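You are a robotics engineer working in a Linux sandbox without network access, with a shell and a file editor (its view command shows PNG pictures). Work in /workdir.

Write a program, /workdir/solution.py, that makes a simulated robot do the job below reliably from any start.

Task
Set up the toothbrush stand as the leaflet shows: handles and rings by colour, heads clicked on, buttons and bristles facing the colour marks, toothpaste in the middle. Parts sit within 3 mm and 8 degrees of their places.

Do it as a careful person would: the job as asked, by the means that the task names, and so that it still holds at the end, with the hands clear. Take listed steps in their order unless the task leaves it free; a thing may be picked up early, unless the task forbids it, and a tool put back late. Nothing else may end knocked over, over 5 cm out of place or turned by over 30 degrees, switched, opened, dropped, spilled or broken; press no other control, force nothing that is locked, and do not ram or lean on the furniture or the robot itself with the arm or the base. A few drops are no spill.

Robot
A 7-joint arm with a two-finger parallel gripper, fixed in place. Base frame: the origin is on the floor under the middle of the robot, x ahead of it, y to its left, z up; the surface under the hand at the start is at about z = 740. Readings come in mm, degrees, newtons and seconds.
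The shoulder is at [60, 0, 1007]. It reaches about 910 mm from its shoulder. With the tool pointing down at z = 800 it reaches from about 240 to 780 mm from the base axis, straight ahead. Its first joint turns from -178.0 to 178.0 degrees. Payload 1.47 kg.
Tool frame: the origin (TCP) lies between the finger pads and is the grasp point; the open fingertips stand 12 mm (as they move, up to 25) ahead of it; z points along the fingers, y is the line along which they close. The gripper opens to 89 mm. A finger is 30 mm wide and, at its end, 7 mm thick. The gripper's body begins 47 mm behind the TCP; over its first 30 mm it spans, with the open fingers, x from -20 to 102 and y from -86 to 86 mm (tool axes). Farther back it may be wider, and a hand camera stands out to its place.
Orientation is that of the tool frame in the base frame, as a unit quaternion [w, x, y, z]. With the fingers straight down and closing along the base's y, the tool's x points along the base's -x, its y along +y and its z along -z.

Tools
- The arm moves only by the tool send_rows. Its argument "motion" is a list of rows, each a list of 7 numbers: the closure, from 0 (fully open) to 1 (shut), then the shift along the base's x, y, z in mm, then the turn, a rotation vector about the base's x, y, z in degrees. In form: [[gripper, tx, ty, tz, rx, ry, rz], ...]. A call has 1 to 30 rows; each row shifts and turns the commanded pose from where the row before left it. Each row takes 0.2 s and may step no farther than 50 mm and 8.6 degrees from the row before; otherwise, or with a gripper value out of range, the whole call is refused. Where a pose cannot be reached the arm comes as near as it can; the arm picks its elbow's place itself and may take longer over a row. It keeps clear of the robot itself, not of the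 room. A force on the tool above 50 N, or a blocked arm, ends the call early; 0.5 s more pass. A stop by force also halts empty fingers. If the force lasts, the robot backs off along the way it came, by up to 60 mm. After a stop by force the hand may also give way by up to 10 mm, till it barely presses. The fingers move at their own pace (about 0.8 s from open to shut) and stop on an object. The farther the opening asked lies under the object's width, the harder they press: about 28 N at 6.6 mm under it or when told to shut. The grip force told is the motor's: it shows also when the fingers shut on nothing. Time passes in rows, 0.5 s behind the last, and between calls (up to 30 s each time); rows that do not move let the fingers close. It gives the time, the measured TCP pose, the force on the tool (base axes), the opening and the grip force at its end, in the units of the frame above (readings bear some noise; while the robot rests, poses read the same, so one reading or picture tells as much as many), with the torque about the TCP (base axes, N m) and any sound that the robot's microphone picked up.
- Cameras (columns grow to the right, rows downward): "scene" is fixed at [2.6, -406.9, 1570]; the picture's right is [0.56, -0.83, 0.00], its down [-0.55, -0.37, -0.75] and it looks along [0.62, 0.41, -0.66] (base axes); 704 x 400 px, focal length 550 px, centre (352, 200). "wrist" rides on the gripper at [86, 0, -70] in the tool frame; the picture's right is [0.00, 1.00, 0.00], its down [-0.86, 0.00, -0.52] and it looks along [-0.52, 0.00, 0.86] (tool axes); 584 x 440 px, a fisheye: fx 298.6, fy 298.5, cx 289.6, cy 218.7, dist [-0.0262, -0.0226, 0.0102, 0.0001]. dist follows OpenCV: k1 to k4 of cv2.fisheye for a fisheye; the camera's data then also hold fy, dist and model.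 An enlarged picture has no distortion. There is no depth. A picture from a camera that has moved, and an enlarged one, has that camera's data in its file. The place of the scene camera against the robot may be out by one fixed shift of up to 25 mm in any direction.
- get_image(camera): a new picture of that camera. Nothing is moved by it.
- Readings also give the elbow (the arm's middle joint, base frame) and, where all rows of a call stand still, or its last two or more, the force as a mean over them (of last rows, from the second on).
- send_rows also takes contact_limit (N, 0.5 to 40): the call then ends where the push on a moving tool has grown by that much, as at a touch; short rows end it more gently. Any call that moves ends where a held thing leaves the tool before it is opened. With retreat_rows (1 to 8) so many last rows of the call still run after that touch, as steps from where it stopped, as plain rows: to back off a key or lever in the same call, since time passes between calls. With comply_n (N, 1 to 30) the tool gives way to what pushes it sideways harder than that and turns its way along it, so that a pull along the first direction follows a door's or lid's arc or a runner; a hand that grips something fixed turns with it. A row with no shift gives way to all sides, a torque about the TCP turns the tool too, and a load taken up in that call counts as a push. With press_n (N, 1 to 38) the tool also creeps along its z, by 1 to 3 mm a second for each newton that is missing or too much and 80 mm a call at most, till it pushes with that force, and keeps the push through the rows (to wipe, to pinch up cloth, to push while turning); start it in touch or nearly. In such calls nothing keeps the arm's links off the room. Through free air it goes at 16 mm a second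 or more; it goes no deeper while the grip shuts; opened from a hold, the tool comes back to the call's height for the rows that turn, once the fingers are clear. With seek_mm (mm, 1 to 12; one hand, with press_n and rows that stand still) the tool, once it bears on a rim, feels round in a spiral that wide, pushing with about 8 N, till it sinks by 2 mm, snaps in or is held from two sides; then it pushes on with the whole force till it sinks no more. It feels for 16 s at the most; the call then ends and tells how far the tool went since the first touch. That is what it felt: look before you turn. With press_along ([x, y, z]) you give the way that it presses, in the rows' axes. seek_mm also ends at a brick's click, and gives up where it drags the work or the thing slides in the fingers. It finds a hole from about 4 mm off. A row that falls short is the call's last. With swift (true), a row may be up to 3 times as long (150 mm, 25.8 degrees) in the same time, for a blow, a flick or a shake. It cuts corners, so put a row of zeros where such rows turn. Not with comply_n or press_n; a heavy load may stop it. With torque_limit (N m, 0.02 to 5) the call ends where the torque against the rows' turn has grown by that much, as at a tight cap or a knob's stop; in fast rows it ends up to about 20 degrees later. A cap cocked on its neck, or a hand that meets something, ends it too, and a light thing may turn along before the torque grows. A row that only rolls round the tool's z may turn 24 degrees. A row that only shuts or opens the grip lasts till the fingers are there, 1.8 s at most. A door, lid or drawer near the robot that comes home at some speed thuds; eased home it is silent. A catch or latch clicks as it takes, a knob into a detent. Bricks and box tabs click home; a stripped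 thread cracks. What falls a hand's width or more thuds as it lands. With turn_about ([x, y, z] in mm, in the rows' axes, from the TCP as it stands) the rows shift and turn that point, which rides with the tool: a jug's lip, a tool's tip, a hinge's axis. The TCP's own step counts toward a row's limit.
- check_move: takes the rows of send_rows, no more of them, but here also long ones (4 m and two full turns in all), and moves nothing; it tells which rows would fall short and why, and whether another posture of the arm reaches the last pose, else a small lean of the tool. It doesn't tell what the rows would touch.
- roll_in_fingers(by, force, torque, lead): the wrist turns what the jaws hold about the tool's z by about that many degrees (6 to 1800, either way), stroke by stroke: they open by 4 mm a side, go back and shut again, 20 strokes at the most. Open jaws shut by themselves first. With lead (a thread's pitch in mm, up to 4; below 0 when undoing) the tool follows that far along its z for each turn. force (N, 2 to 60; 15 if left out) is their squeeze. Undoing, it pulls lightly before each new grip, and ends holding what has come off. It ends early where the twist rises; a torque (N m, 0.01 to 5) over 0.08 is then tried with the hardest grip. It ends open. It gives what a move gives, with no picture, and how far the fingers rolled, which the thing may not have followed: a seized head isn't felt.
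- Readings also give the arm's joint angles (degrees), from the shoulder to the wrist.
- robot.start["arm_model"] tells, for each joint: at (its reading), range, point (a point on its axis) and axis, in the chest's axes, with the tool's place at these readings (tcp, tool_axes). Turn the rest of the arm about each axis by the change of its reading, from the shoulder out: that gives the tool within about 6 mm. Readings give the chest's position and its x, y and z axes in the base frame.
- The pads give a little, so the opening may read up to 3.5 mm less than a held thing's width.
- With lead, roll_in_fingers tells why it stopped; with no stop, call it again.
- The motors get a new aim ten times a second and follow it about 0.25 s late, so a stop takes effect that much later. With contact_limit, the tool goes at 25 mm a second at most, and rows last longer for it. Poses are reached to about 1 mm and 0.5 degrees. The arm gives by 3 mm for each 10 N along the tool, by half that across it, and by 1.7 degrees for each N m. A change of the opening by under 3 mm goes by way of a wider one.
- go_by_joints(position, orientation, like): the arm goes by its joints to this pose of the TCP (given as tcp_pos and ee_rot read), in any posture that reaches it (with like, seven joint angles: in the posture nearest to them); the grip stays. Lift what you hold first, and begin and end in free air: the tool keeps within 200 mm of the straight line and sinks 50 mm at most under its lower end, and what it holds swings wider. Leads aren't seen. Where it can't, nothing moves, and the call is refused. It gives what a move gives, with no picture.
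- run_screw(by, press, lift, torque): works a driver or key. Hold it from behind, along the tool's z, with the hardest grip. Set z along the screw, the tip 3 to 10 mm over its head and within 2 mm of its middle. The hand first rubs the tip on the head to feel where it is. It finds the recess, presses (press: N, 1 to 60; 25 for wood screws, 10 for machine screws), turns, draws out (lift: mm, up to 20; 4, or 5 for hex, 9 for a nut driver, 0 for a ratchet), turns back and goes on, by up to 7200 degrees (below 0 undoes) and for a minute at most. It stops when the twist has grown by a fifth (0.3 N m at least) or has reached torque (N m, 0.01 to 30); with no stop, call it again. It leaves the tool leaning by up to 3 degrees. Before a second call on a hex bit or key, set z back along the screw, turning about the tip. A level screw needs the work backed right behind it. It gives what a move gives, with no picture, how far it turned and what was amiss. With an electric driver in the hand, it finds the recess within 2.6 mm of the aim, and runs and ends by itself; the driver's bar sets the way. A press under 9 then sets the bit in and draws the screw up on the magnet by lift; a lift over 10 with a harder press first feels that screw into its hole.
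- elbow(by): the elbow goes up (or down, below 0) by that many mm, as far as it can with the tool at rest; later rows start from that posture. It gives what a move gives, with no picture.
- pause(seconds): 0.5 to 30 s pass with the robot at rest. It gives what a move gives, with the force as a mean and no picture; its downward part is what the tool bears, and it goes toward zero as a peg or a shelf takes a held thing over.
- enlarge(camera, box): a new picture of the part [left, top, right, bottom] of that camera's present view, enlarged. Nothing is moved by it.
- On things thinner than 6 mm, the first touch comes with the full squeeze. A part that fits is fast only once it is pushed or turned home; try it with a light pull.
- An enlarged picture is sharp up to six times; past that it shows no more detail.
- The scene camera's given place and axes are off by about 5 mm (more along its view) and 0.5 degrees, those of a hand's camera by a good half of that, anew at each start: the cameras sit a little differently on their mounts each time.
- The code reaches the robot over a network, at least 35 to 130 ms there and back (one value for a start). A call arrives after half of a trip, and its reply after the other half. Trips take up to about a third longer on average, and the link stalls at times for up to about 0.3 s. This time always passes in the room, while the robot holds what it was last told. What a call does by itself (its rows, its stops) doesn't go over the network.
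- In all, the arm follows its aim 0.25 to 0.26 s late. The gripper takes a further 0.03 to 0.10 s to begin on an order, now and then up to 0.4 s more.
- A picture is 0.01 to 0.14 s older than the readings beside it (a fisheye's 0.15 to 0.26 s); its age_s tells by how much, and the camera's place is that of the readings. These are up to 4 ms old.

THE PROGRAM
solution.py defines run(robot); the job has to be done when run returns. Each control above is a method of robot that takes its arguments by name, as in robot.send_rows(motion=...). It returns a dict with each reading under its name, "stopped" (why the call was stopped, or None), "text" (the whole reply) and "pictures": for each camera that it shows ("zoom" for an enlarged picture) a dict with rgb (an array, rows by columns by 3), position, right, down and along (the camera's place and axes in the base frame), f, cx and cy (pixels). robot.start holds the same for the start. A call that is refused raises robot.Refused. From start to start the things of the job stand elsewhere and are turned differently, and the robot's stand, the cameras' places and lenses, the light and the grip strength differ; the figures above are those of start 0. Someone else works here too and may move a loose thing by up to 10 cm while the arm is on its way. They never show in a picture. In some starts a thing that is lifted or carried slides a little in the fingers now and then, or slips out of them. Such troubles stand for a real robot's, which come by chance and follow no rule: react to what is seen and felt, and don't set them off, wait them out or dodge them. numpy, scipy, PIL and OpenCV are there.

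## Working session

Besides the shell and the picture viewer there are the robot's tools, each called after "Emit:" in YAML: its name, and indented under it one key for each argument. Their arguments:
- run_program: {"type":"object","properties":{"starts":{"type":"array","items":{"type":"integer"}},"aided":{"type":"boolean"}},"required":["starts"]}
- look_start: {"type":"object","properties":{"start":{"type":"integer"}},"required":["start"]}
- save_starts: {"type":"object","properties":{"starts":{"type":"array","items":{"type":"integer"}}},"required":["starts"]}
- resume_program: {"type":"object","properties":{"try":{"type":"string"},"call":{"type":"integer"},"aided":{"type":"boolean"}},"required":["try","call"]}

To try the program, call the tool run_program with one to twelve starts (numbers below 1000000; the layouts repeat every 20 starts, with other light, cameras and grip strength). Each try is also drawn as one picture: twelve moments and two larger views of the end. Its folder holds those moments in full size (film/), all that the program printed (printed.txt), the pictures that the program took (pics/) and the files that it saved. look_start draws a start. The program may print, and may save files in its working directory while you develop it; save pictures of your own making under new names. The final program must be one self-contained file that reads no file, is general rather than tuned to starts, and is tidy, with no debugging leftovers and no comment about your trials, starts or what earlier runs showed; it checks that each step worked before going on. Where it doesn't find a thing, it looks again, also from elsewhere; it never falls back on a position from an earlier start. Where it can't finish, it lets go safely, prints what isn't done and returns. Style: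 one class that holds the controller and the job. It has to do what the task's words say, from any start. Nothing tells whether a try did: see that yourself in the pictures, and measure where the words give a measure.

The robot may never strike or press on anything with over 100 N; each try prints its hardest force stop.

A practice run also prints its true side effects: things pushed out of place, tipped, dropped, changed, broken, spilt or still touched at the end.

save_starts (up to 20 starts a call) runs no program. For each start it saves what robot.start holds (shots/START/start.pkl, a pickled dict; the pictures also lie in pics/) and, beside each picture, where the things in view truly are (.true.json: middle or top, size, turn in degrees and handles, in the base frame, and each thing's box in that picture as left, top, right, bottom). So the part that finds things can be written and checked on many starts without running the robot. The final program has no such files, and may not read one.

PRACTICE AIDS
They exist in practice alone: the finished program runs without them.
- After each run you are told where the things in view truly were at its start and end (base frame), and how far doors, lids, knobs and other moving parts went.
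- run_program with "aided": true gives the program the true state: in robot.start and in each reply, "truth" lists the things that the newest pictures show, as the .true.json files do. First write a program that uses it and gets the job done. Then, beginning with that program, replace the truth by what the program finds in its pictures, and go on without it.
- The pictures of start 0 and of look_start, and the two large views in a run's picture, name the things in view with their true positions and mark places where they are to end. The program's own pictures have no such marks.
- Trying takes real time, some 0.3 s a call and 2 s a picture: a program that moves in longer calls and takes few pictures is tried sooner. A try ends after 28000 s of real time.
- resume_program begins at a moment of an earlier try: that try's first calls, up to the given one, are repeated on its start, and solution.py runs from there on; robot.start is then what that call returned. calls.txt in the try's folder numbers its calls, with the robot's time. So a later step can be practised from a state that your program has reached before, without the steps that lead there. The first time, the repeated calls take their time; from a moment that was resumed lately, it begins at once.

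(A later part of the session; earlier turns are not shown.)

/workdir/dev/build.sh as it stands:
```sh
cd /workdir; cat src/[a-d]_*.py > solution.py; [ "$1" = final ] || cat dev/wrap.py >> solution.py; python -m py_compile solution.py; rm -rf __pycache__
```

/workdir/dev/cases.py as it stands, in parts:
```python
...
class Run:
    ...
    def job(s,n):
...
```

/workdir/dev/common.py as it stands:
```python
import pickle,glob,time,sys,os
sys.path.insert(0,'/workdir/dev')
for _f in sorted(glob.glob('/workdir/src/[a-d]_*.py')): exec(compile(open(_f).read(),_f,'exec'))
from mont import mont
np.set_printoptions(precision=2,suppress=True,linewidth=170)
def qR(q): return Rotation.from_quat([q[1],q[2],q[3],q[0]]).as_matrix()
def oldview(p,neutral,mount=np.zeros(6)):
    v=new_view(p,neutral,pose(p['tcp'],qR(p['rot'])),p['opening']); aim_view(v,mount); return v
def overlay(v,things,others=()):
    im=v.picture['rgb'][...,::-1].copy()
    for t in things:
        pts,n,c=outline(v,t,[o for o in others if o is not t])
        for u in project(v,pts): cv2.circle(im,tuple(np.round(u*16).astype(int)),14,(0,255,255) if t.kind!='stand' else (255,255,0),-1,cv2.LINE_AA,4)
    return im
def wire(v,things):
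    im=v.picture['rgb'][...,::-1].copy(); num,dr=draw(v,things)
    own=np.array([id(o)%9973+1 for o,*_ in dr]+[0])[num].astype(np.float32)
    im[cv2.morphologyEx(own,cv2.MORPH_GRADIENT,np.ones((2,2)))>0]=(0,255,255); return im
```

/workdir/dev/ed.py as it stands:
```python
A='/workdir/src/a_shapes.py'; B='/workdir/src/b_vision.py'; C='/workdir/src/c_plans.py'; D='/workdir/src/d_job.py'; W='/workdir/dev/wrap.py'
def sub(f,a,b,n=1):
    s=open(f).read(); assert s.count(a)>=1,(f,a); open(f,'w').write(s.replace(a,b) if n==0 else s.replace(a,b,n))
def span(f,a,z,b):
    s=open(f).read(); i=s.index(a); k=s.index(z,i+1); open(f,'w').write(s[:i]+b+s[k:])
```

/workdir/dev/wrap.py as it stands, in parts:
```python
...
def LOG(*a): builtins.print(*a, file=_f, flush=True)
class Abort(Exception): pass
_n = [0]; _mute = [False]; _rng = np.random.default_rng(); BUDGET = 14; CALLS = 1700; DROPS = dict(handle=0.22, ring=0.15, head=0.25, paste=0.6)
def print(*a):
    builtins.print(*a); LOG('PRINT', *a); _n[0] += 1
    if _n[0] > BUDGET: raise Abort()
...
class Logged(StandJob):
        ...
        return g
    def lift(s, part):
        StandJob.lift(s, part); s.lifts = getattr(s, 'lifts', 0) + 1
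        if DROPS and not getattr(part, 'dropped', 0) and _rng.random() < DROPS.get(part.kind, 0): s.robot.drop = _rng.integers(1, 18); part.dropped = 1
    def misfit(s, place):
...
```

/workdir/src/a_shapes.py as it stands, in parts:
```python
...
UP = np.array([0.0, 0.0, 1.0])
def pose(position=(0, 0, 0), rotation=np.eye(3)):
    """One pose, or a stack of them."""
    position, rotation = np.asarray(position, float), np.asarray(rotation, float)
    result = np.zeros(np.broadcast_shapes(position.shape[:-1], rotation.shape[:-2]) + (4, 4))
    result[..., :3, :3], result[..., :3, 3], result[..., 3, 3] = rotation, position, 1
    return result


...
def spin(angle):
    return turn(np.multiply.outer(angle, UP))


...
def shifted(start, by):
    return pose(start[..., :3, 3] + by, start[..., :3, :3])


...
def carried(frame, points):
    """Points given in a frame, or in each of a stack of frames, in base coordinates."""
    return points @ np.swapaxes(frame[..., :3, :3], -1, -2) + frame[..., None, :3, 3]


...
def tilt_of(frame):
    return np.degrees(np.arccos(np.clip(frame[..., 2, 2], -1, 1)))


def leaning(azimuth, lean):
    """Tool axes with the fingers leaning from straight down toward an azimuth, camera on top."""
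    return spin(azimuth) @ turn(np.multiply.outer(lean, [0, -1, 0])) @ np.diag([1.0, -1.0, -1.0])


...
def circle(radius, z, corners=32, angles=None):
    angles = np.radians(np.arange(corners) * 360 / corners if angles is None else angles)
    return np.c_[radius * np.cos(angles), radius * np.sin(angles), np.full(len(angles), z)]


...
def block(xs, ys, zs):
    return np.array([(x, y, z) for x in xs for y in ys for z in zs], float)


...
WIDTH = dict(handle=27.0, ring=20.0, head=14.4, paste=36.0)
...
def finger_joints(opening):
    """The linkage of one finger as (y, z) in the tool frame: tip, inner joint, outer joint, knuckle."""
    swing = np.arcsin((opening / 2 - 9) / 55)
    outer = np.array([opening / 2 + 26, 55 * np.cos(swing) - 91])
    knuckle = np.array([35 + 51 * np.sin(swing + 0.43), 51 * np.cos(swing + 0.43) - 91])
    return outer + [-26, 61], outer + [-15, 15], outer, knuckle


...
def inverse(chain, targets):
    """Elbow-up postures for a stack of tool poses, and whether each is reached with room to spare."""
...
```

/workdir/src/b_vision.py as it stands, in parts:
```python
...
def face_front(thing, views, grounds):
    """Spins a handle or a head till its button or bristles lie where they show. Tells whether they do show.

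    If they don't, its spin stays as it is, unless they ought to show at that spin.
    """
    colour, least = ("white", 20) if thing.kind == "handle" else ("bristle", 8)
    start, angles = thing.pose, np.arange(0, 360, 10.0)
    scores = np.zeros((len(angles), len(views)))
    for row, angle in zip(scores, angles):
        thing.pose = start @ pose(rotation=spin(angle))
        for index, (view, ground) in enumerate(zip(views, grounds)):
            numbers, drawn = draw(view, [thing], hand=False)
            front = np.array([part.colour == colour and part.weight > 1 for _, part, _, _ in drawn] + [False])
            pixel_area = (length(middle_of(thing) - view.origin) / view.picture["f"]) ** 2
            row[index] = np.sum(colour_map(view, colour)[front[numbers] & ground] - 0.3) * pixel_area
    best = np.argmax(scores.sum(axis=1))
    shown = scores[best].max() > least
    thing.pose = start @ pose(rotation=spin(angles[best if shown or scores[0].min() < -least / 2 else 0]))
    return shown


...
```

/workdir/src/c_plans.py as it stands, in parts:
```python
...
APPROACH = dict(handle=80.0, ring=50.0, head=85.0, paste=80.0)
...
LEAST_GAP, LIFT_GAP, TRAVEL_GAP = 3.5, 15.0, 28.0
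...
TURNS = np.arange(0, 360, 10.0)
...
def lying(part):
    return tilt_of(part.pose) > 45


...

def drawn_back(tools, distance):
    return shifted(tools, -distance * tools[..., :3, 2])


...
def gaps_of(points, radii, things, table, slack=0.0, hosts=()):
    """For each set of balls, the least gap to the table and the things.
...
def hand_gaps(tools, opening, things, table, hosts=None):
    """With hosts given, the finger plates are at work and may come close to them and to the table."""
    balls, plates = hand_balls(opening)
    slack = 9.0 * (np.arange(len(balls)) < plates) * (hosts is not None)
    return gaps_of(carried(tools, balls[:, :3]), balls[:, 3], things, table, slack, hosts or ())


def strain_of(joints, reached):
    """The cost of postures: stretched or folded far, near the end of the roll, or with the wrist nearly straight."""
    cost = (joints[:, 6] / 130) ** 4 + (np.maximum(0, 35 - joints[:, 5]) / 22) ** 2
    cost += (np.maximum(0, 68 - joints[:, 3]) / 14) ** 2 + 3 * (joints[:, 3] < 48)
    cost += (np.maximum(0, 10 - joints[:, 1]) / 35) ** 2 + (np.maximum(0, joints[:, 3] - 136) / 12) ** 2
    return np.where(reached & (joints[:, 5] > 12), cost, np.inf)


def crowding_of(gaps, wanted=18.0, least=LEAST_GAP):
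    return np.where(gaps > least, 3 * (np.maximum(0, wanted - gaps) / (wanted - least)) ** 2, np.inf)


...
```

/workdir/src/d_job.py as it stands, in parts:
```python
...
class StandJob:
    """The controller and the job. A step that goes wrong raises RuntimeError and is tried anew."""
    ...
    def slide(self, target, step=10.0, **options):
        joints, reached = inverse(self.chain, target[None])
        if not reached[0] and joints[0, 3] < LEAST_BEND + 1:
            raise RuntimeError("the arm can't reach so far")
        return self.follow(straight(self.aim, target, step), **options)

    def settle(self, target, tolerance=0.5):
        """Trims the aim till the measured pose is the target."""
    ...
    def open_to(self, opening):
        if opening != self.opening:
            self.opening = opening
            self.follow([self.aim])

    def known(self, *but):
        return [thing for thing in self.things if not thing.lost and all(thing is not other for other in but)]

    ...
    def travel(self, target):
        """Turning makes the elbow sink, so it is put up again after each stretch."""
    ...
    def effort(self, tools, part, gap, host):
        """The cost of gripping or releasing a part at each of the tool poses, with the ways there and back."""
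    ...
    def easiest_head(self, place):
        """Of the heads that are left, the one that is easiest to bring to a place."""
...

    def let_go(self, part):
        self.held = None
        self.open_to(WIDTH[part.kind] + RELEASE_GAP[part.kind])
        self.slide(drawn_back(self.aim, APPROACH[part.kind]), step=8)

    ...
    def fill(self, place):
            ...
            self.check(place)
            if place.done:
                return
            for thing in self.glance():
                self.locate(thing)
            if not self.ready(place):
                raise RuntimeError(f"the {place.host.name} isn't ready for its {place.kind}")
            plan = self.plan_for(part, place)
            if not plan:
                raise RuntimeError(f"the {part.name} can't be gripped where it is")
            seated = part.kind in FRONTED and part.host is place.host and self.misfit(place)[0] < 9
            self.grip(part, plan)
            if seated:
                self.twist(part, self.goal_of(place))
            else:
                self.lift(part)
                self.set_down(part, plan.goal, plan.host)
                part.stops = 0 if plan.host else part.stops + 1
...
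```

```bash
cd /workdir; cat > /tmp/e3.py <<'E'
exec(open('/workdir/dev/ed.py').read())
sub(B,'else ("bristle", 8)','else ("bristle", 6)')
sub(C,'''def drawn_back(''','''def hook_poses():
    """Tool poses that put one corner of the shut fingers, as their lowest point, into a ring at the origin."""
    rotations = np.concatenate([leaning(TURNS, lean + 0 * TURNS) @ spin(roll)
                                for lean in (35, 50) for roll in (40.0, -40.0, 140.0, -140.0)])
    tips = carried(pose(rotation=rotations), block((-15, 15), (-7, 7), finger_joints(0.0)[0][1:]))
    return pose(6 * UP - tips[np.arange(len(tips)), tips[..., 2].argmin(axis=1)], rotations)


def drawn_back(''')
sub(D,'''    def let_go(self''','''    def drag_clear(self, ring):
        """Hooks a fingertip into a ring that is too hemmed in to be gripped, and drags it to where there is room."""
        hooks, shifts = shifted(hook_poses(), ring.pose[:3, 3]), circle(40, 0, 24)
        costs = self.effort(hooks, ring, -WIDTH["ring"], None)
        hooks, costs = hooks[np.argsort(costs)[:12]], np.sort(costs)[:12, None]
        tracks = ring.pose[:3, 3] + 14 * UP + np.multiply.outer([0.15, 0.3, 0.6, 1], shifts)
        rooms = gaps_of(tracks[..., None, :], 0, self.known(ring), -np.inf)
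        ends = shifted(hooks[:, None], shifts).reshape(-1, 4, 4)
        costs = costs + self.effort(ends, ring, -WIDTH["ring"], None).reshape(len(hooks), -1)
        costs += np.where(rooms.min(axis=0) > 8, -0.3 * rooms.mean(axis=0), np.inf)
        if np.isinf(costs.min()):
            raise RuntimeError(f"the {ring.name} can't be reached where it is")
        hook, way = np.unravel_index(np.argmin(costs), costs.shape)
        above = shifted(hooks[hook], 8 * UP)
        self.open_to(0.0)
        self.travel(drawn_back(above, APPROACH["ring"]))
        if self.slide(above, step=5, contact_limit=5):
            raise RuntimeError(f"the fingers met something on their way to the {ring.name}")
        self.settle(above, 0.7)
        self.slide(shifted(above, -13 * UP), step=1.2, contact_limit=2.5)
        self.slide(shifted(self.aim, shifts[way]), step=4, contact_limit=8)
        ring.pose = shifted(ring.pose, (self.tool - above)[:3, 3] * [1, 1, 0])
        self.slide(shifted(self.aim, UP * LIFT_GAP), step=5)

    def let_go(self''')
sub(D,'''            if not plan:
                raise RuntimeError(f"the {part.name} can't be gripped''','''            if not plan and part.kind == "ring" and not part.host and not lying(part):
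                self.drag_clear(part)
                continue
            if not plan:
                raise RuntimeError(f"the {part.name} can't be gripped''')
sub(W,"DROPS = dict(handle=0.22, ring=0.15, head=0.25, paste=0.6)","DROPS = {}")
sub(W,"    def lift(s, part):","""    def drag_clear(s, ring):
        b = ring.pose[:3, 3]; StandJob.drag_clear(s, ring); LOG('DRAG', ring.name, b, ring.pose[:3, 3], 'lean %.0f' % (180 - tilt_of(s.tool)))
    def lift(s, part):""")
E
python /tmp/e3.py; sh dev/build.sh; export OMP_NUM_THREADS=1 OPENBLAS_NUM_THREADS=1; cat > /tmp/t7.py <<'E'
exec(open('/workdir/dev/cases.py').read())
for d,n in (('023_start69',163),('023_start31',158),('023_start32',152)):
    r=Run(d); j,t,V,c=r.job(n); t.pose=c['result']; j.aim=j.tool
    def rec(target,*a,**k): print('   ',target[:3,3],'%.0f'%(180-tilt_of(target)),k); j.aim=j.tool=target
    j.travel=j.slide=j.settle=rec; j.open_to=lambda o:0
    print(d,t.pose[:3,3])
    try: j.drag_clear(t); print(t.pose[:3,3])
    except RuntimeError as e: print(e)
E
timeout 200 python /tmp/t7.py; for s in 69 31 32; do grep -B3 -m1 "can't be gripped" runs/023_start$s/log.txt | cut -c1-100; done; sed -n '386,392p' runs/023_start69/calls.txt | cut -c1-150
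```

```text
023_start69 [595.61  73.83 740.  ]
    [586.27 102.13 824.  ] 35 {}
    [591.25  73.89 783.04] 35 {'step': 5, 'contact_limit': 5}
    [591.25  73.89 783.04] 35 {}
    [591.25  73.89 770.04] 35 {'step': 1.2, 'contact_limit': 2.5}
    [552.62  63.54 770.04] 35 {'step': 4, 'contact_limit': 8}
    [552.62  63.54 785.04] 35 {'step': 5}
[556.97  63.48 740.  ]
023_start31 [712.48 -35.32 761.44]
    [674.02  -8.64 835.42] 50 {}
    [703.36 -33.26 803.28] 50 {'step': 5, 'contact_limit': 5}
    [703.36 -33.26 803.28] 50 {}
    [703.36 -33.26 790.28] 50 {'step': 1.2, 'contact_limit': 2.5}
    [663.36 -33.26 790.28] 50 {'step': 4, 'contact_limit': 8}
    [663.36 -33.26 805.28] 50 {'step': 5}
[672.48 -35.32 761.44]
023_start32 [609.31 -24.77 761.61]
the purple ring can't be reached where it is
M163 orange ring  P90 f1826 ok q 0.89 0.78 moved [-0.5  0.7 -0. ] [-0.  0.  0.]  err [ 0.6 -0.2  0.5
G 388 []
PLAN orange ring NONE
PRINT Setback: the orange ring can't be gripped where it is.
M158 teal ring  P119 f1823 ok q 0.78 0.85 moved [-2.7 -0.7 10. ] [-0.6  0.8 -0.1]  err [-0.5  0.7 -0
G 453 []
PLAN teal ring NONE
PRINT Setback: the teal ring can't be gripped where it is.
M152 purple ring  P96 f1821 ok q 0.88 0.83 moved [-0.4  0.2  5.2] [3.5 2.4 0.8]  err [0.2 1.2 0.1] y
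G 381 []
PLAN purple ring NONE
PRINT Setback: the purple ring can't be gripped where it is.
386 729.3 s elbow
387 729.4 s enlarge
388 730.2 s get_image
389 734.0 s send_rows
390 736.1 s send_rows
391 737.0 s elbow
392 739.0 s send_rows
```

```bash
cd /workdir; sed -i 's/CALLS = 1700/CALLS = 330/' dev/wrap.py; sh dev/build.sh
```

```text
(no output)
```

Emit:
resume_program:
  try: "023_start69"
  call: 388
  aided: true

```text
start 69: the program ran to its end; ended at 1393 s after 331 calls; force stops 1, the hardest at 79 N; side effects: none; picture: runs/024_start69/film.png
truly, at the start (base frame, mm): toothbrush stand middle [698.0, -33.0, 766.0], turned 110.0 degrees; toothpaste dispenser middle [746.0, -475.0, 811.0], turned 143.0 degrees; red toothbrush handle middle [728.0, 176.0, 824.0], turned -79.0 degrees; red ring middle [501.0, -393.0, 744.0], turned -97.0 degrees; teal toothbrush handle middle [469.0, 142.0, 824.0], turned -105.0 degrees; teal ring middle [555.0, -202.0, 744.0], turned -44.0 degrees; purple toothbrush handle middle [600.0, 278.0, 824.0], turned -123.0 degrees; purple ring middle [512.0, -246.0, 744.0], turned 102.0 degrees; orange toothbrush handle middle [657.0, 172.0, 824.0], turned -43.0 degrees; orange ring middle [538.0, -98.0, 744.0], turned -159.0 degrees; brush head middle [674.0, -290.0, 786.0], turned -91.0 degrees; brush head middle [674.0, -336.0, 786.0], turned -91.0 degrees; brush head middle [673.0, -382.0, 786.0], turned -91.0 degrees; brush head middle [672.0, -428.0, 786.0], turned -91.0 degrees
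truly, at the end (base frame, mm): toothbrush stand middle [698.0, -33.0, 766.0], turned 110.0 degrees; toothpaste dispenser middle [746.0, -475.0, 811.0], turned 143.0 degrees; red toothbrush handle middle [743.0, -152.0, 846.0], turned 110.0 degrees; red ring middle [491.0, -395.0, 744.0], turned -99.0 degrees; teal toothbrush handle middle [721.0, -95.0, 846.0], turned 110.0 degrees; teal ring middle [555.0, -202.0, 744.0], turned -44.0 degrees; purple toothbrush handle middle [675.0, 29.0, 846.0], turned 131.0 degrees; purple ring middle [512.0, -246.0, 744.0], turned 102.0 degrees; orange toothbrush handle middle [654.0, 86.0, 846.0], turned 111.0 degrees; orange ring middle [538.0, -98.0, 744.0], turned -159.0 degrees; brush head middle [674.0, -290.0, 786.0], turned -91.0 degrees; brush head middle [674.0, -336.0, 786.0], turned -91.0 degrees; brush head middle [673.0, -382.0, 786.0], turned -91.0 degrees; brush head middle [672.0, -428.0, 786.0], turned -91.0 degrees
Setback: the fingers met something on their way to the teal handle.
ABORTED
```

```bash
cd /workdir; ls runs | tail -3; grep -v '^   \.' runs/024_start69/log.txt | cut -c1-200 | head -90; grep -n 'stopped' runs/024_start69/log.txt | cut -c1-260 | head -20; wc -l runs/024_start69/calls.txt; grep -n -i 'stop\|force' runs/024_start69/calls.txt | head
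```

```text
023_start49
023_start69
024_start69
S0 leaflet  0.40 [ 919.5 -389.8  740. ] ?
S1 stand  0.43 [698.9 -33.7 740. ] err [ 0.9 -0.7 -0. ] yaw 1 tilt 0/0
S2 red handle  0.57 [ 750.  -149.7  740. ] err [  7.2   3.1 -22.3] yaw 55 tilt 0/0
S3 teal handle  0.60 [726.3 -91.9 740. ] err [  4.8   3.7 -22.3] yaw 115 tilt 0/0
S4 purple handle  -1.00 False ?
S5 orange handle  0.59 [660.4  93.9 740. ] err [  5.6   7.9 -22.3] yaw 156 tilt 0/0
S6 paste  0.81 [ 746.2 -474.4  740. ] err [0.2 0.6 0. ] yaw 0 tilt 0/0
S7 rack  0.70 [ 674.6 -357.4  740. ] err [-0.4  1.6 -6. ] yaw -1 tilt 0/0
S8 red ring  0.87 [ 491.3 -393.8  740. ] err [0.3 1.2 0.5] yaw 0 tilt 0/0
S9 teal ring  0.74 [ 554.5 -202.5  740. ] err [-0.5 -0.5  0.5] yaw 0 tilt 0/0
S10 purple ring  0.81 [ 511.8 -245.2  740. ] err [-0.2  0.8  0.5] yaw 0 tilt 0/0
S11 orange ring  0.75 [538.2 -97.  740. ] err [0.2 1.  0.5] yaw 0 tilt 0/0
M18 stand  P18 f757 ok q 0.64 0.42 moved [-0.5  0.7 -0.1] [ 0.   0.  -0.7]  err [ 0.5 -0.  -0.1] yaw 0 tilt 0/0
CAL [1.03, 0.66, -2.41, -0.02, 0.13, 0.24] table 740.00 ('red', 'teal', 'purple', 'orange') (np.float64(0.6565570554054594), 0) [698.6 -32.9 740. ] 110.4 err [0.6 0.1 0. ] yaw 0 tilt 0/0
M20 rack  P19 f951 ok q 0.83 0.65 moved [ 0.7 -0.3 -0. ] [-0.   0.   0.7]  err [ 0.3  1.3 -6. ] yaw -0 tilt 0/0
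S21 purple handle  -1.00 False ?
S22 purple handle  0.60 [688.   36.5 740. ] err [ 13.7   7.8 -22.3] yaw -21 tilt 0/0
M24 purple handle  P34 f905 ok q 0.38 0.45 moved [-4.  -0.9  0. ] [ 0.  0. -0.]  err [  9.7   6.9 -22.3] yaw -21 tilt 0/0
M26 purple handle  P35 f837 ok q 0.38 0.35 moved [-8.2 -6.4  0. ] [-0. -0.  0.]  err [  1.6   0.5 -22.3] yaw -21 tilt 0/0
M28 purple handle  P36 f836 ok q 0.31 0.30 moved [-0.1 -0.2 -0. ] [-0.  -0.  88.9] faced err [  0.4   0.8 -22.3] yaw 67 tilt 0/0
M30 red handle  P37 f1181 ok q 0.40 0.51 moved [ 5.5 -1.5  0. ] [-0.  0.  0.]  err [ 12.8   1.6 -22.3] yaw 55 tilt 0/0
M32 red handle  P38 f1192 FAIL q 0.18 0.37 moved [0. 0. 0.] [0. 0. 0.]  err [ 12.8   1.6 -22.3] yaw 55 tilt 0/0
S33 red handle  0.77 [ 755.5 -142.5  740. ] err [ 12.6  10.3 -22.3] yaw 64 tilt 0/0
M35 red handle  P41 f886 ok q 0.40 0.48 moved [-0.3 -9.3  0. ] [-0.  0.  0.]  err [ 12.3   1.  -22.3] yaw 64 tilt 0/0
M37 red handle  P42 f894 FAIL q 0.14 0.38 moved [0. 0. 0.] [0. 0. 0.]  err [ 12.3   1.  -22.3] yaw 64 tilt 0/0
S38 red handle  0.55 [ 743.8 -152.4  740. ] err [  0.6   0.4 -22.3] yaw 83 tilt 0/0
S39 red handle propped 0.35 [ 679.7 -191.5  852.9] err [ -2.2  -0.4 -34.9] yaw 87 tilt 120/0
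M41 red handle on stand P55 f896 ok q 0.86 0.63 moved [0.6 0.  0.1] [ 0.2 -0.3  0. ]  err [ 0.1  0.2 -0.2] yaw 83 tilt 0/0
M43 red handle on stand P56 f771 ok q 0.84 0.73 moved [ 1.1  0.3 -1.7] [0.  0.1 0. ]  err [ 1.3  0.4 -2. ] yaw 83 tilt 0/0
M45 red handle on stand P57 f887 ok q 0.71 0.73 moved [-0.7 -0.4 -0.1] [ -0.    0.3 -80. ]  err [ 1.9 -0.1 -2.1] yaw 3 tilt 0/0
M47 red handle on stand P58 f698 ok q 0.68 0.76 moved [0.1 0.1 0.6] [ 0.1 -0.1 -0. ]  err [ 1.8 -0.2 -1.5] yaw 3 tilt 0/0
FIT red handle [1.1 1.2 0.2 2.6]
M49 teal handle  P59 f1178 ok q 0.33 0.35 moved [ 7.1 -8.5  0. ] [ -0.  -0. 150.]  err [ 12.6  -6.1 -22.3] yaw -95 tilt 0/0
M51 teal handle  P60 f1056 ok q 0.35 0.37 moved [-11.3   5.5   0. ] [ -0.  -0. 120.]  err [  1.7   0.7 -22.3] yaw 25 tilt 0/0
M53 teal handle  P61 f1054 ok q 0.33 0.37 moved [ 0.1  0.1 -0. ] [  0.   0. -60.]  err [  2.    0.  -22.3] yaw -35 tilt 0/0
M55 teal handle  P62 f1297 ok q 0.29 0.39 moved [-0.  -0.1  0. ] [ 0.  0. 50.]  err [  1.9   0.6 -22.3] yaw 15 tilt 0/0
FIT teal handle [ 0.8 22.   0.  12.5]
G 156 []
PLAN teal handle to stand lean 18 slant 0 cost 0.2 [721.6 -94.5 762. ]
M57 teal handle  P64 f1448 ok q 0.36 0.48 moved [-3.3  0.1 -0. ] [-0. -0.  0.]  err [ -1.4   0.7 -22.3] yaw 15 tilt 0/0
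PRINT Setback: the fingers met something on their way to the teal handle.
M64 stand  P70 f756 ok q 0.75 0.56 moved [ 0.1  0.1 -0.1] [ 0.  0. -0.]  err [ 0.7  0.1 -0.1] yaw 0 tilt 0/0
CAL [-0.3, -0.39, -2.51, 0.02, -0.06, 0.15] table 740.00 ('red', 'teal', 'purple', 'orange') (np.float64(0.8877399329832081), 0) [699.3 -33.1 740. ] 110.4 err [ 1.3 -0.1 -0. ] yaw 0 tilt 0/0
M66 teal handle  P71 f1175 ok q 0.11 0.45 moved [15.9  3.3 -0. ] [0. 0. 0.]  err [ 14.4   4.  -22.3] yaw 15 tilt 0/0
M68 teal handle  P72 f1049 ok q 0.37 0.39 moved [-11.7  -3.1   0. ] [ 0. -0. -0.]  err [  2.7   1.  -22.3] yaw 15 tilt 0/0
M70 teal handle  P73 f1054 ok q 0.26 0.42 moved [-0.7 -0.5 -0. ] [  0.   0. -50.]  err [  2.   -0.2 -22.3] yaw -35 tilt 0/0
M72 teal handle  P74 f1283 FAIL q 0.24 0.39 moved [0. 0. 0.] [0. 0. 0.]  err [  2.   -0.2 -22.3] yaw -35 tilt 0/0
S73 teal handle  -1.00 False ?
S74 teal handle  -1.00 False ?
S75 teal handle propped -1.00 False ?
S76 teal handle  -0.57 [ 546.1 -187.7  740. ] err [-174.1  -92.6  -22.3] yaw -11 tilt 0/0
S77 teal handle propped 0.51 [ 717.2 -175.3  868.1] err [ -0.5 -14.3 -29.3] yaw 68 tilt 127/0
M79 teal handle  P105 f754 ok q 0.30 0.43 moved [-58.1  47.2  -5.2] [-11.4 -27.3 -37.8]  err [  0.5  -0.3 -28.2] yaw 30 tilt 122/0
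S80 teal handle propped 0.66 [ 649.2 -103.7  870.6] err [ -8.   -1.5 -29.2] yaw -159 tilt 130/0
M81 teal handle  P105 f754 ok q 0.23 0.48 moved [ -3.7 -11.3 -16.9] [-148.   -27.8   98.4]  err [ -2.8  -1.6 -29.4] yaw 17 tilt 116/0
M82 teal handle  P105 f754 FAIL q 0.24 0.45 moved [0. 0. 0.] [0. 0. 0.]  err [ -2.8  -1.6 -29.4] yaw 17 tilt 116/0
M83 teal handle  P105 f754 FAIL q 0.25 0.09 moved [0. 0. 0.] [0. 0. 0.]  err [  0.5  -0.3 -28.2] yaw -150 tilt 122/0
M84 teal handle  P105 f754 ok q 0.69 0.53 moved [-44.9 -23.8  26.4] [ 19.2 -34.1   0.9]  err [ 0.8  0.8 -1.9] yaw -135 tilt 176/0
M85 teal handle  P105 f754 ok q 0.71 0.54 moved [-1.2 -0.5  0. ] [ 0.2 -0.6 -0. ]  err [ 0.5  0.7 -1.9] yaw -135 tilt 177/0
M86 teal handle  P105 f754 FAIL q 0.19 0.13 moved [0. 0. 0.] [0. 0. 0.]  err [ 0.5 -0.3 -6.6] yaw -159 tilt 107/0
M87 teal handle  P105 f754 ok q 0.24 0.45 moved [-25.8 -14.1 -14.5] [  7.3 -12.9   0.1]  err [-13.3  -7.4  -4.7] yaw 30 tilt 122/0
M88 teal handle  P105 f754 FAIL q 0.24 0.44 moved [0. 0. 0.] [0. 0. 0.]  err [-13.3  -7.4  -4.7] yaw 30 tilt 122/0
M89 teal handle  P105 f754 ok q 0.27 0.48 moved [ 0.2  0.1 14.1] [-7.4 13.8  0.1]  err [ -8.1  -4.7 -13. ] yaw 30 tilt 123/0
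M90 teal handle  P105 f754 FAIL q 0.22 0.44 moved [0. 0. 0.] [0. 0. 0.]  err [ -8.1  -4.7 -13. ] yaw 30 tilt 123/0
M92 teal handle  P106 f835 ok q 0.73 0.53 moved [-3.  -1.2 -6.6] [ 1.1 -2.7 -0. ]  err [ 1.5  1.  -8.6] yaw -135 tilt 180/0
FIT teal handle [  0.1 159.1 179.9 137.4]
G 251 []
PLAN teal handle to table lean 90 slant 0 cost 14.7 [456.5 110.8 753.5]
M94 teal handle  P108 f466 ok q 0.66 0.61 moved [ 4.5  0.6 -0.9] [-1.3  5.7  0. ]  err [-2.4 -0.2 -9.2] yaw -135 tilt 174/0
H96 teal handle ['0.55', '0.55', '0.50', '0.46', '0.44'] was err [ 2.7 -7.3  1.8] yaw 178 tilt 90/81 now err [ 4.4 -7.3  0.2] yaw -177 tilt 94/81
M102 teal handle  P110 f773 ok q 0.58 0.61 moved [  0.5  -0.4 -11.3] [-6.2 -3.6 -0.3]  err [ 4.6 -7.1  0.1] yaw 171 tilt 83/91
S103 teal handle propped -1.00 False ?
M104 teal handle  P110 f773 ok q 0.88 0.69 moved [-2.5  7.1 13.7] [-8.2 -4.9  0.1]  err [ 1.8  0.4 -0.2] yaw 3 tilt 92/91
M105 teal handle  P110 f773 ok q 0.87 0.70 moved [ 0.  -0.1 -0.5] [ 0.6  0.3 -0. ]  err [1.8 0.4 0.3] yaw 2 tilt 92/91
M107 teal handle  P111 f1282 ok q 0.90 0.78 moved [-0.   0.1 -3.2] [0.8 0.4 0.1]  err [ 1.7  0.5 -1.6] yaw 1 tilt 91/91
G 279 []
PLAN teal handle to table lean 60 slant 0 cost 12.3 [498.3  38.3 740. ]
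M109 teal handle  P113 f506 ok q 0.92 0.68 moved [-1.4  1.5  1.1] [ 0.6  0.4 -0. ]  err [0.3 2.  0.5] yaw -0 tilt 90/91
H111 teal handle ['0.83', '0.83', '0.83', '0.83', '0.00'] was err [ 1.2 -1.9  2.7] yaw -63 tilt 0/1 now err [ 1.5 -0.3  0.7] yaw -63 tilt 1/1
M117 teal handle  P115 f1130 ok q 0.88 0.74 moved [-0.6 -0.8 -0. ] [-0.  -0.  62.1] faced err [-0.6  1.3 -0.3] yaw -1 tilt 0/0
G 300 []
PLAN teal handle to stand lean 18 slant 0 cost 0.9 [722.2 -94.7 762. ]
M119 teal handle  P117 f1402 ok q 0.93 0.61 moved [0.8 0.3 0. ] [-0.   0.   0.1] faced err [ 0.2  1.6 -0.3] yaw -1 tilt 0/0
H121 teal handle ['0.61'] was err [ 1.   0.8 -0.6] yaw -1 tilt 0/1 now err [ 1.8  1.1 -0.4] yaw -0 tilt 1/1
H123 teal handle ['0.61'] was err [ 2.1  0.8 -0.2] yaw 0 tilt 0/0 now err [ 2.1  1.  -0.5] yaw 0 tilt 0/0
M125 teal handle on stand P120 f846 ok q 0.91 0.63 moved [-0.1 -0.   0.1] [-0.  -0.1  0.1] faced err [ 1.8  0.5 -0.2] yaw 1 tilt 0/0
FIT teal handle [0.1 0.1 0.1 0.1]
END real 1474 cpu 194 calls 331 pics 121 clock 1392
136:   .161 send_rows15 t1042 r993 5 [715.9, -92.2, 877.8] F [-0.3, 0.2, 0.6] op 41.0 q [ 0 31 -8 96 -4 35 24] stopped in row 15: the force on the tool changed by as much as was asked; the commanded pose now lies on the row's line, as far along as the tool got
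227:   .267 send_rows10 t1276 r1340 4 [481.9, 63.9, 769.9] F [0.3, 0.5, 0.1] op 22.9 q [  4  13   5 139 -10  27  78] stopped in row 5: the force on the tool changed by as much as was asked; the commanded pose now lies on the row's line, as far along as the too
259:   .295 send_rows10 t1331 r1402 4 [500.6, 18.7, 807.6] F [-0.7, 0.3, 0.7] op 24.5 q [ -21   34    0  111   48   82 -150] stopped in row 5: the force on the tool changed by as much as was asked; the commanded pose now lies on the row's line, as far along as
288:   .323 send_rows25 t1377 r1458 4 [718.0, -93.5, 890.2] F [0.4, -0.7, -0.2] op 24.0 q [-3 30 -4 95 -4 38 16] stopped in row 22: the force on the tool changed by as much as was asked; the commanded pose now lies on the row's line, as far along as the tool g
719 runs/024_start69/calls.txt
```

View /workdir/runs/024_start69/film.png

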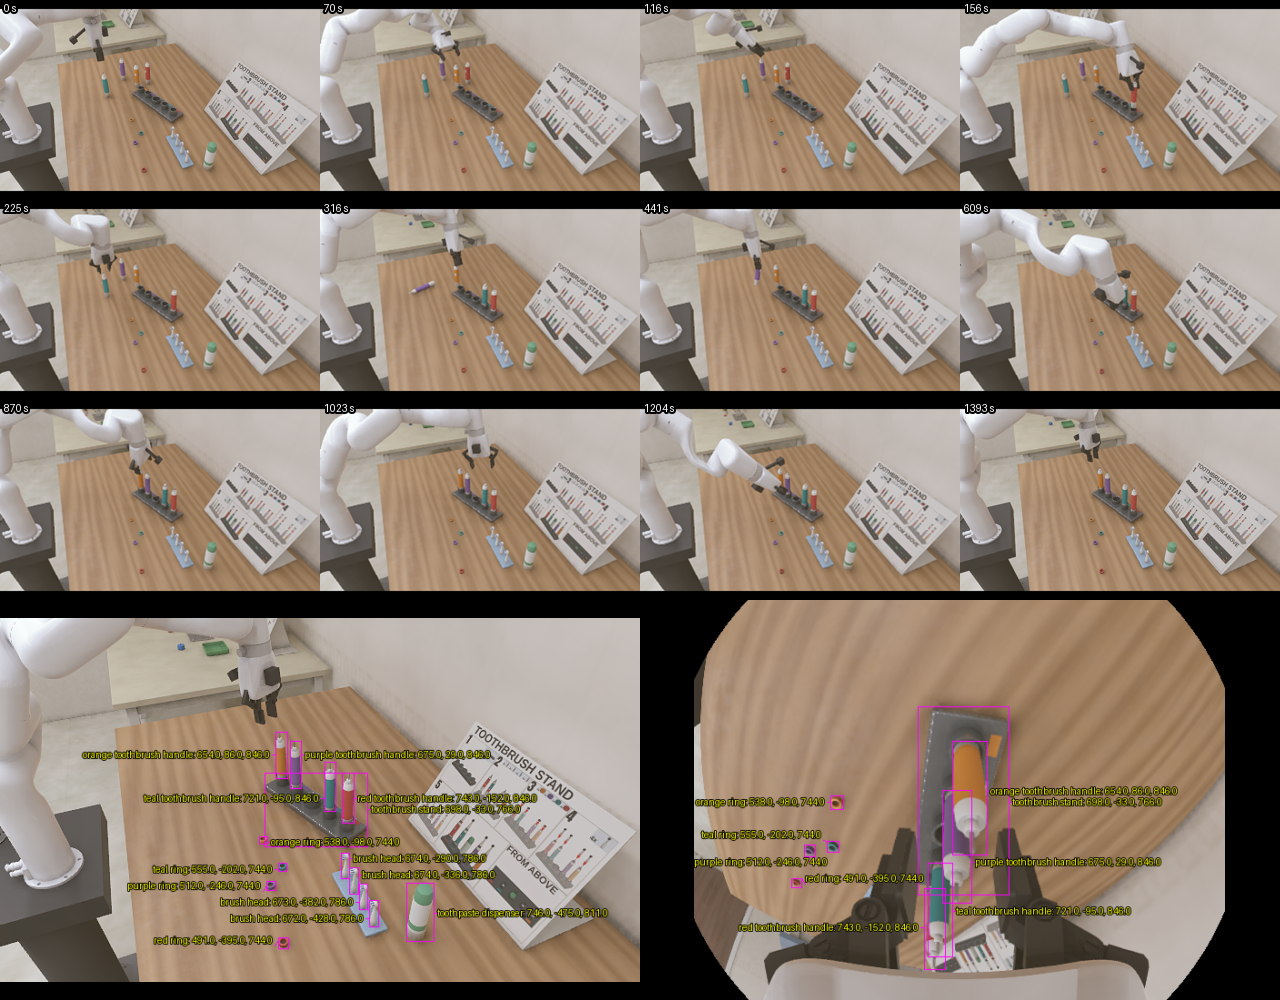

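```bash
cd /workdir; cat > /tmp/e4.py <<'E'
exec(open('/workdir/dev/ed.py').read())
sub(W,"CALLS = 330;","CALLS = 1700; HEM = [(135, 60, 0), (-73, 35, 22), (52, 31, 22), (-30, 57, 0)]; STOP_AT_HEADS = True;")
sub(W,"""        if DROPS and not""","""        if HEM and part.kind == 'ring' and not getattr(part, 'dropped', 0):
            part.dropped = 1; x, y, z = HEM.pop(0); side = -np.sign(s.stand.pose[:3, 1] @ s.stand.pose[:3, 3])
            for h in (4, 10, 18, 28, 40, 55, 75, 100, 130):
                tools = s.stand.pose @ pose([x, y * side, z + h], spin(TURNS)) @ np.linalg.inv(s.hold)
                q, ok = inverse(s.chain, tools); c = strain_of(q, ok) + crowding_of(hand_gaps(tools, 28., s.known(part), s.table))
                if np.isfinite(c.min()): break
            s.travel(tools[np.argmin(c)]); LOG('HEM', part.name, h, part.pose[:3, 3]); s.held = None; s.open_to(27.); part.lost = True
            s.slide(drawn_back(s.aim, 40)); raise RuntimeError('hemmed in on purpose')
        if DROPS and not""")
sub(W,"    def lift(s, part):","""    def easiest_head(s, place):
        if STOP_AT_HEADS: raise Abort()
        return StandJob.easiest_head(s, place)
    def lift(s, part):""")
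E
python /tmp/e4.py; sh dev/build.sh; grep -n 'BUDGET =' dev/wrap.py
```

```text
9:_n = [0]; _mute = [False]; _rng = np.random.default_rng(); BUDGET = 14; CALLS = 1700; HEM = [(135, 60, 0), (-73, 35, 22), (52, 31, 22), (-30, 57, 0)]; STOP_AT_HEADS = True; DROPS = {}
```

Emit:
run_program:
  starts: [31,49,32]
  aided: true

```text
start 31: the program ran to its end; ended at 1028 s after 580 calls; force stops 0; side effects: none; picture: runs/025_start31/film.png
truly, at the start (base frame, mm): toothbrush stand middle [752.0, 35.0, 766.0], turned 87.0 degrees; toothpaste dispenser middle [620.0, -135.0, 811.0], turned -50.0 degrees; red toothbrush handle middle [524.0, 339.0, 824.0], turned -95.0 degrees; red ring middle [484.0, -313.0, 744.0], turned 97.0 degrees; teal toothbrush handle middle [633.0, 146.0, 824.0], turned -90.0 degrees; teal ring middle [520.0, -26.0, 744.0], turned 91.0 degrees; purple toothbrush handle middle [598.0, 336.0, 824.0], turned -103.0 degrees; purple ring middle [446.0, -194.0, 744.0], turned 77.0 degrees; orange toothbrush handle middle [607.0, 98.0, 824.0], turned -87.0 degrees; orange ring middle [501.0, -216.0, 744.0], turned 154.0 degrees; brush head middle [699.0, -251.0, 786.0], turned -111.0 degrees; brush head middle [682.0, -294.0, 786.0], turned -111.0 degrees; brush head middle [666.0, -337.0, 786.0], turned -111.0 degrees; brush head middle [650.0, -380.0, 786.0], turned -111.0 degrees
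truly, at the end (base frame, mm): toothbrush stand middle [752.0, 35.0, 766.0], turned 87.0 degrees; toothpaste dispenser middle [620.0, -135.0, 811.0], turned -50.0 degrees; red toothbrush handle middle [747.0, -92.0, 846.0], turned 88.0 degrees; red ring middle [747.0, -93.0, 906.0], turned 100.0 degrees; teal toothbrush handle middle [750.0, -31.0, 846.0], turned 87.0 degrees; teal ring middle [750.0, -30.0, 906.0], turned 176.0 degrees; purple toothbrush handle middle [756.0, 101.0, 846.0], turned 87.0 degrees; purple ring middle [712.0, -35.0, 766.0], turned 32.0 degrees; orange toothbrush handle middle [757.0, 163.0, 846.0], turned 87.0 degrees; orange ring middle [757.0, 163.0, 906.0], turned 167.0 degrees; brush head middle [699.0, -251.0, 786.0], turned -111.0 degrees; brush head middle [682.0, -294.0, 786.0], turned -111.0 degrees; brush head middle [666.0, -337.0, 786.0], turned -111.0 degrees; brush head middle [650.0, -380.0, 786.0], turned -111.0 degrees; brush head rack middle [676.0, -316.0, 751.0], turned -111.0 degrees; leaflet middle [940.0, -246.0, 873.0], turned -86.0 degrees
Setback: hemmed in on purpose.
Setback: hemmed in on purpose.
Setback: the purple ring can't be gripped where it is.
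Setback: the purple ring can't be gripped where it is.
Setback: hemmed in on purpose.
Setback: hemmed in on purpose.
Setback: the purple ring can't be gripped where it is.
Setback: the purple ring can't be gripped where it is.
Setback: the purple ring can't be gripped where it is.
Setback: the purple ring can't be gripped where it is.
ABORTED

start 49: the program ran to its end; ended at 892 s after 525 calls; force stops 0; side effects: none; picture: runs/025_start49/film.png
truly, at the start (base frame, mm): toothbrush stand middle [698.0, -34.0, 766.0], turned 110.0 degrees; toothpaste dispenser middle [746.0, -476.0, 811.0], turned 143.0 degrees; red toothbrush handle middle [728.0, 176.0, 824.0], turned -79.0 degrees; red ring middle [501.0, -394.0, 744.0], turned -97.0 degrees; teal toothbrush handle middle [469.0, 142.0, 824.0], turned -105.0 degrees; teal ring middle [554.0, -202.0, 744.0], turned -44.0 degrees; purple toothbrush handle middle [600.0, 278.0, 824.0], turned -123.0 degrees; purple ring middle [512.0, -246.0, 744.0], turned 102.0 degrees; orange toothbrush handle middle [657.0, 172.0, 824.0], turned -43.0 degrees; orange ring middle [538.0, -98.0, 744.0], turned -159.0 degrees; brush head middle [674.0, -290.0, 786.0], turned -91.0 degrees; brush head middle [673.0, -336.0, 786.0], turned -91.0 degrees; brush head middle [673.0, -382.0, 786.0], turned -91.0 degrees; brush head middle [672.0, -428.0, 786.0], turned -91.0 degrees
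truly, at the end (base frame, mm): toothbrush stand middle [699.0, -33.0, 766.0], turned 110.0 degrees; toothpaste dispenser middle [746.0, -476.0, 811.0], turned 143.0 degrees; red toothbrush handle middle [744.0, -153.0, 846.0], turned 110.0 degrees; red ring middle [744.0, -152.0, 906.0], turned -68.0 degrees; teal toothbrush handle middle [722.0, -95.0, 846.0], turned 109.0 degrees; teal ring middle [722.0, -95.0, 906.0], turned -42.0 degrees; purple toothbrush handle middle [676.0, 29.0, 846.0], turned 111.0 degrees; purple ring middle [676.0, 29.0, 906.0], turned 123.0 degrees; orange toothbrush handle middle [654.0, 86.0, 846.0], turned 111.0 degrees; orange ring middle [655.0, 86.0, 906.0], turned -173.0 degrees; brush head middle [674.0, -290.0, 786.0], turned -91.0 degrees; brush head middle [673.0, -336.0, 786.0], turned -91.0 degrees; brush head middle [673.0, -382.0, 786.0], turned -91.0 degrees; brush head middle [672.0, -428.0, 786.0], turned -91.0 degrees
Setback: the red ring is no longer where it was.
Setback: hemmed in on purpose.
Setback: hemmed in on purpose.
Setback: hemmed in on purpose.
Setback: hemmed in on purpose.
ABORTED

start 32: the program ran to its end; ended at 1137 s after 673 calls; force stops 0; side effects: none; picture: runs/025_start32/film.png
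truly, at the start (base frame, mm): toothbrush stand middle [661.0, 2.0, 766.0], turned 179.0 degrees; toothpaste dispenser middle [770.0, -298.0, 811.0], turned 86.0 degrees; red toothbrush handle middle [733.0, 136.0, 824.0], turned -63.0 degrees; red ring middle [583.0, -438.0, 744.0], turned -41.0 degrees; teal toothbrush handle middle [551.0, 184.0, 824.0], turned -90.0 degrees; teal ring middle [550.0, -289.0, 744.0], turned -43.0 degrees; purple toothbrush handle middle [701.0, 225.0, 824.0], turned -126.0 degrees; purple ring middle [588.0, -247.0, 744.0], turned 164.0 degrees; orange toothbrush handle middle [631.0, 162.0, 824.0], turned -113.0 degrees; orange ring middle [659.0, -133.0, 744.0], turned -117.0 degrees; brush head middle [649.0, -281.0, 786.0], turned -70.0 degrees; brush head middle [665.0, -324.0, 786.0], turned -70.0 degrees; brush head middle [681.0, -367.0, 786.0], turned -70.0 degrees; brush head middle [697.0, -410.0, 786.0], turned -70.0 degrees
truly, at the end (base frame, mm): toothbrush stand middle [660.0, 4.0, 766.0], turned 179.0 degrees; toothpaste dispenser middle [770.0, -298.0, 811.0], turned 86.0 degrees; red toothbrush handle middle [788.0, 1.0, 846.0], turned 177.0 degrees; red ring middle [788.0, 2.0, 906.0], turned 167.0 degrees; teal toothbrush handle middle [726.0, 3.0, 846.0], turned -179.0 degrees; teal ring middle [726.0, 2.0, 906.0], turned 14.0 degrees; purple toothbrush handle middle [595.0, 5.0, 846.0], turned 178.0 degrees; purple ring middle [595.0, 5.0, 906.0], turned -160.0 degrees; orange toothbrush handle middle [533.0, 5.0, 846.0], turned -179.0 degrees; orange ring middle [689.0, -54.0, 744.0], turned 52.0 degrees; brush head middle [649.0, -281.0, 786.0], turned -70.0 degrees; brush head middle [665.0,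 -324.0, 786.0], turned -70.0 degrees; brush head middle [681.0, -367.0, 786.0], turned -70.0 degrees; brush head middle [697.0, -410.0, 786.0], turned -70.0 degrees; brush head rack middle [674.0, -345.0, 751.0], turned -70.0 degrees
Setback: hemmed in on purpose.
Setback: the fingers missed the red ring.
Setback: the fingers missed the red ring.
Setback: hemmed in on purpose.
Setback: hemmed in on purpose.
Setback: the purple ring is nowhere to be seen.
Setback: the purple handle isn't where it was.
Setback: hemmed in on purpose.
Setback: the orange ring can't be reached where it is.
Setback: the orange ring can't be reached where it is.
Setback: the orange ring can't be reached where it is.
Setback: the orange ring can't be reached where it is.
Setback: the orange ring can't be reached where it is.
Setback: the orange ring can't be reached where it is.
ABORTED
```

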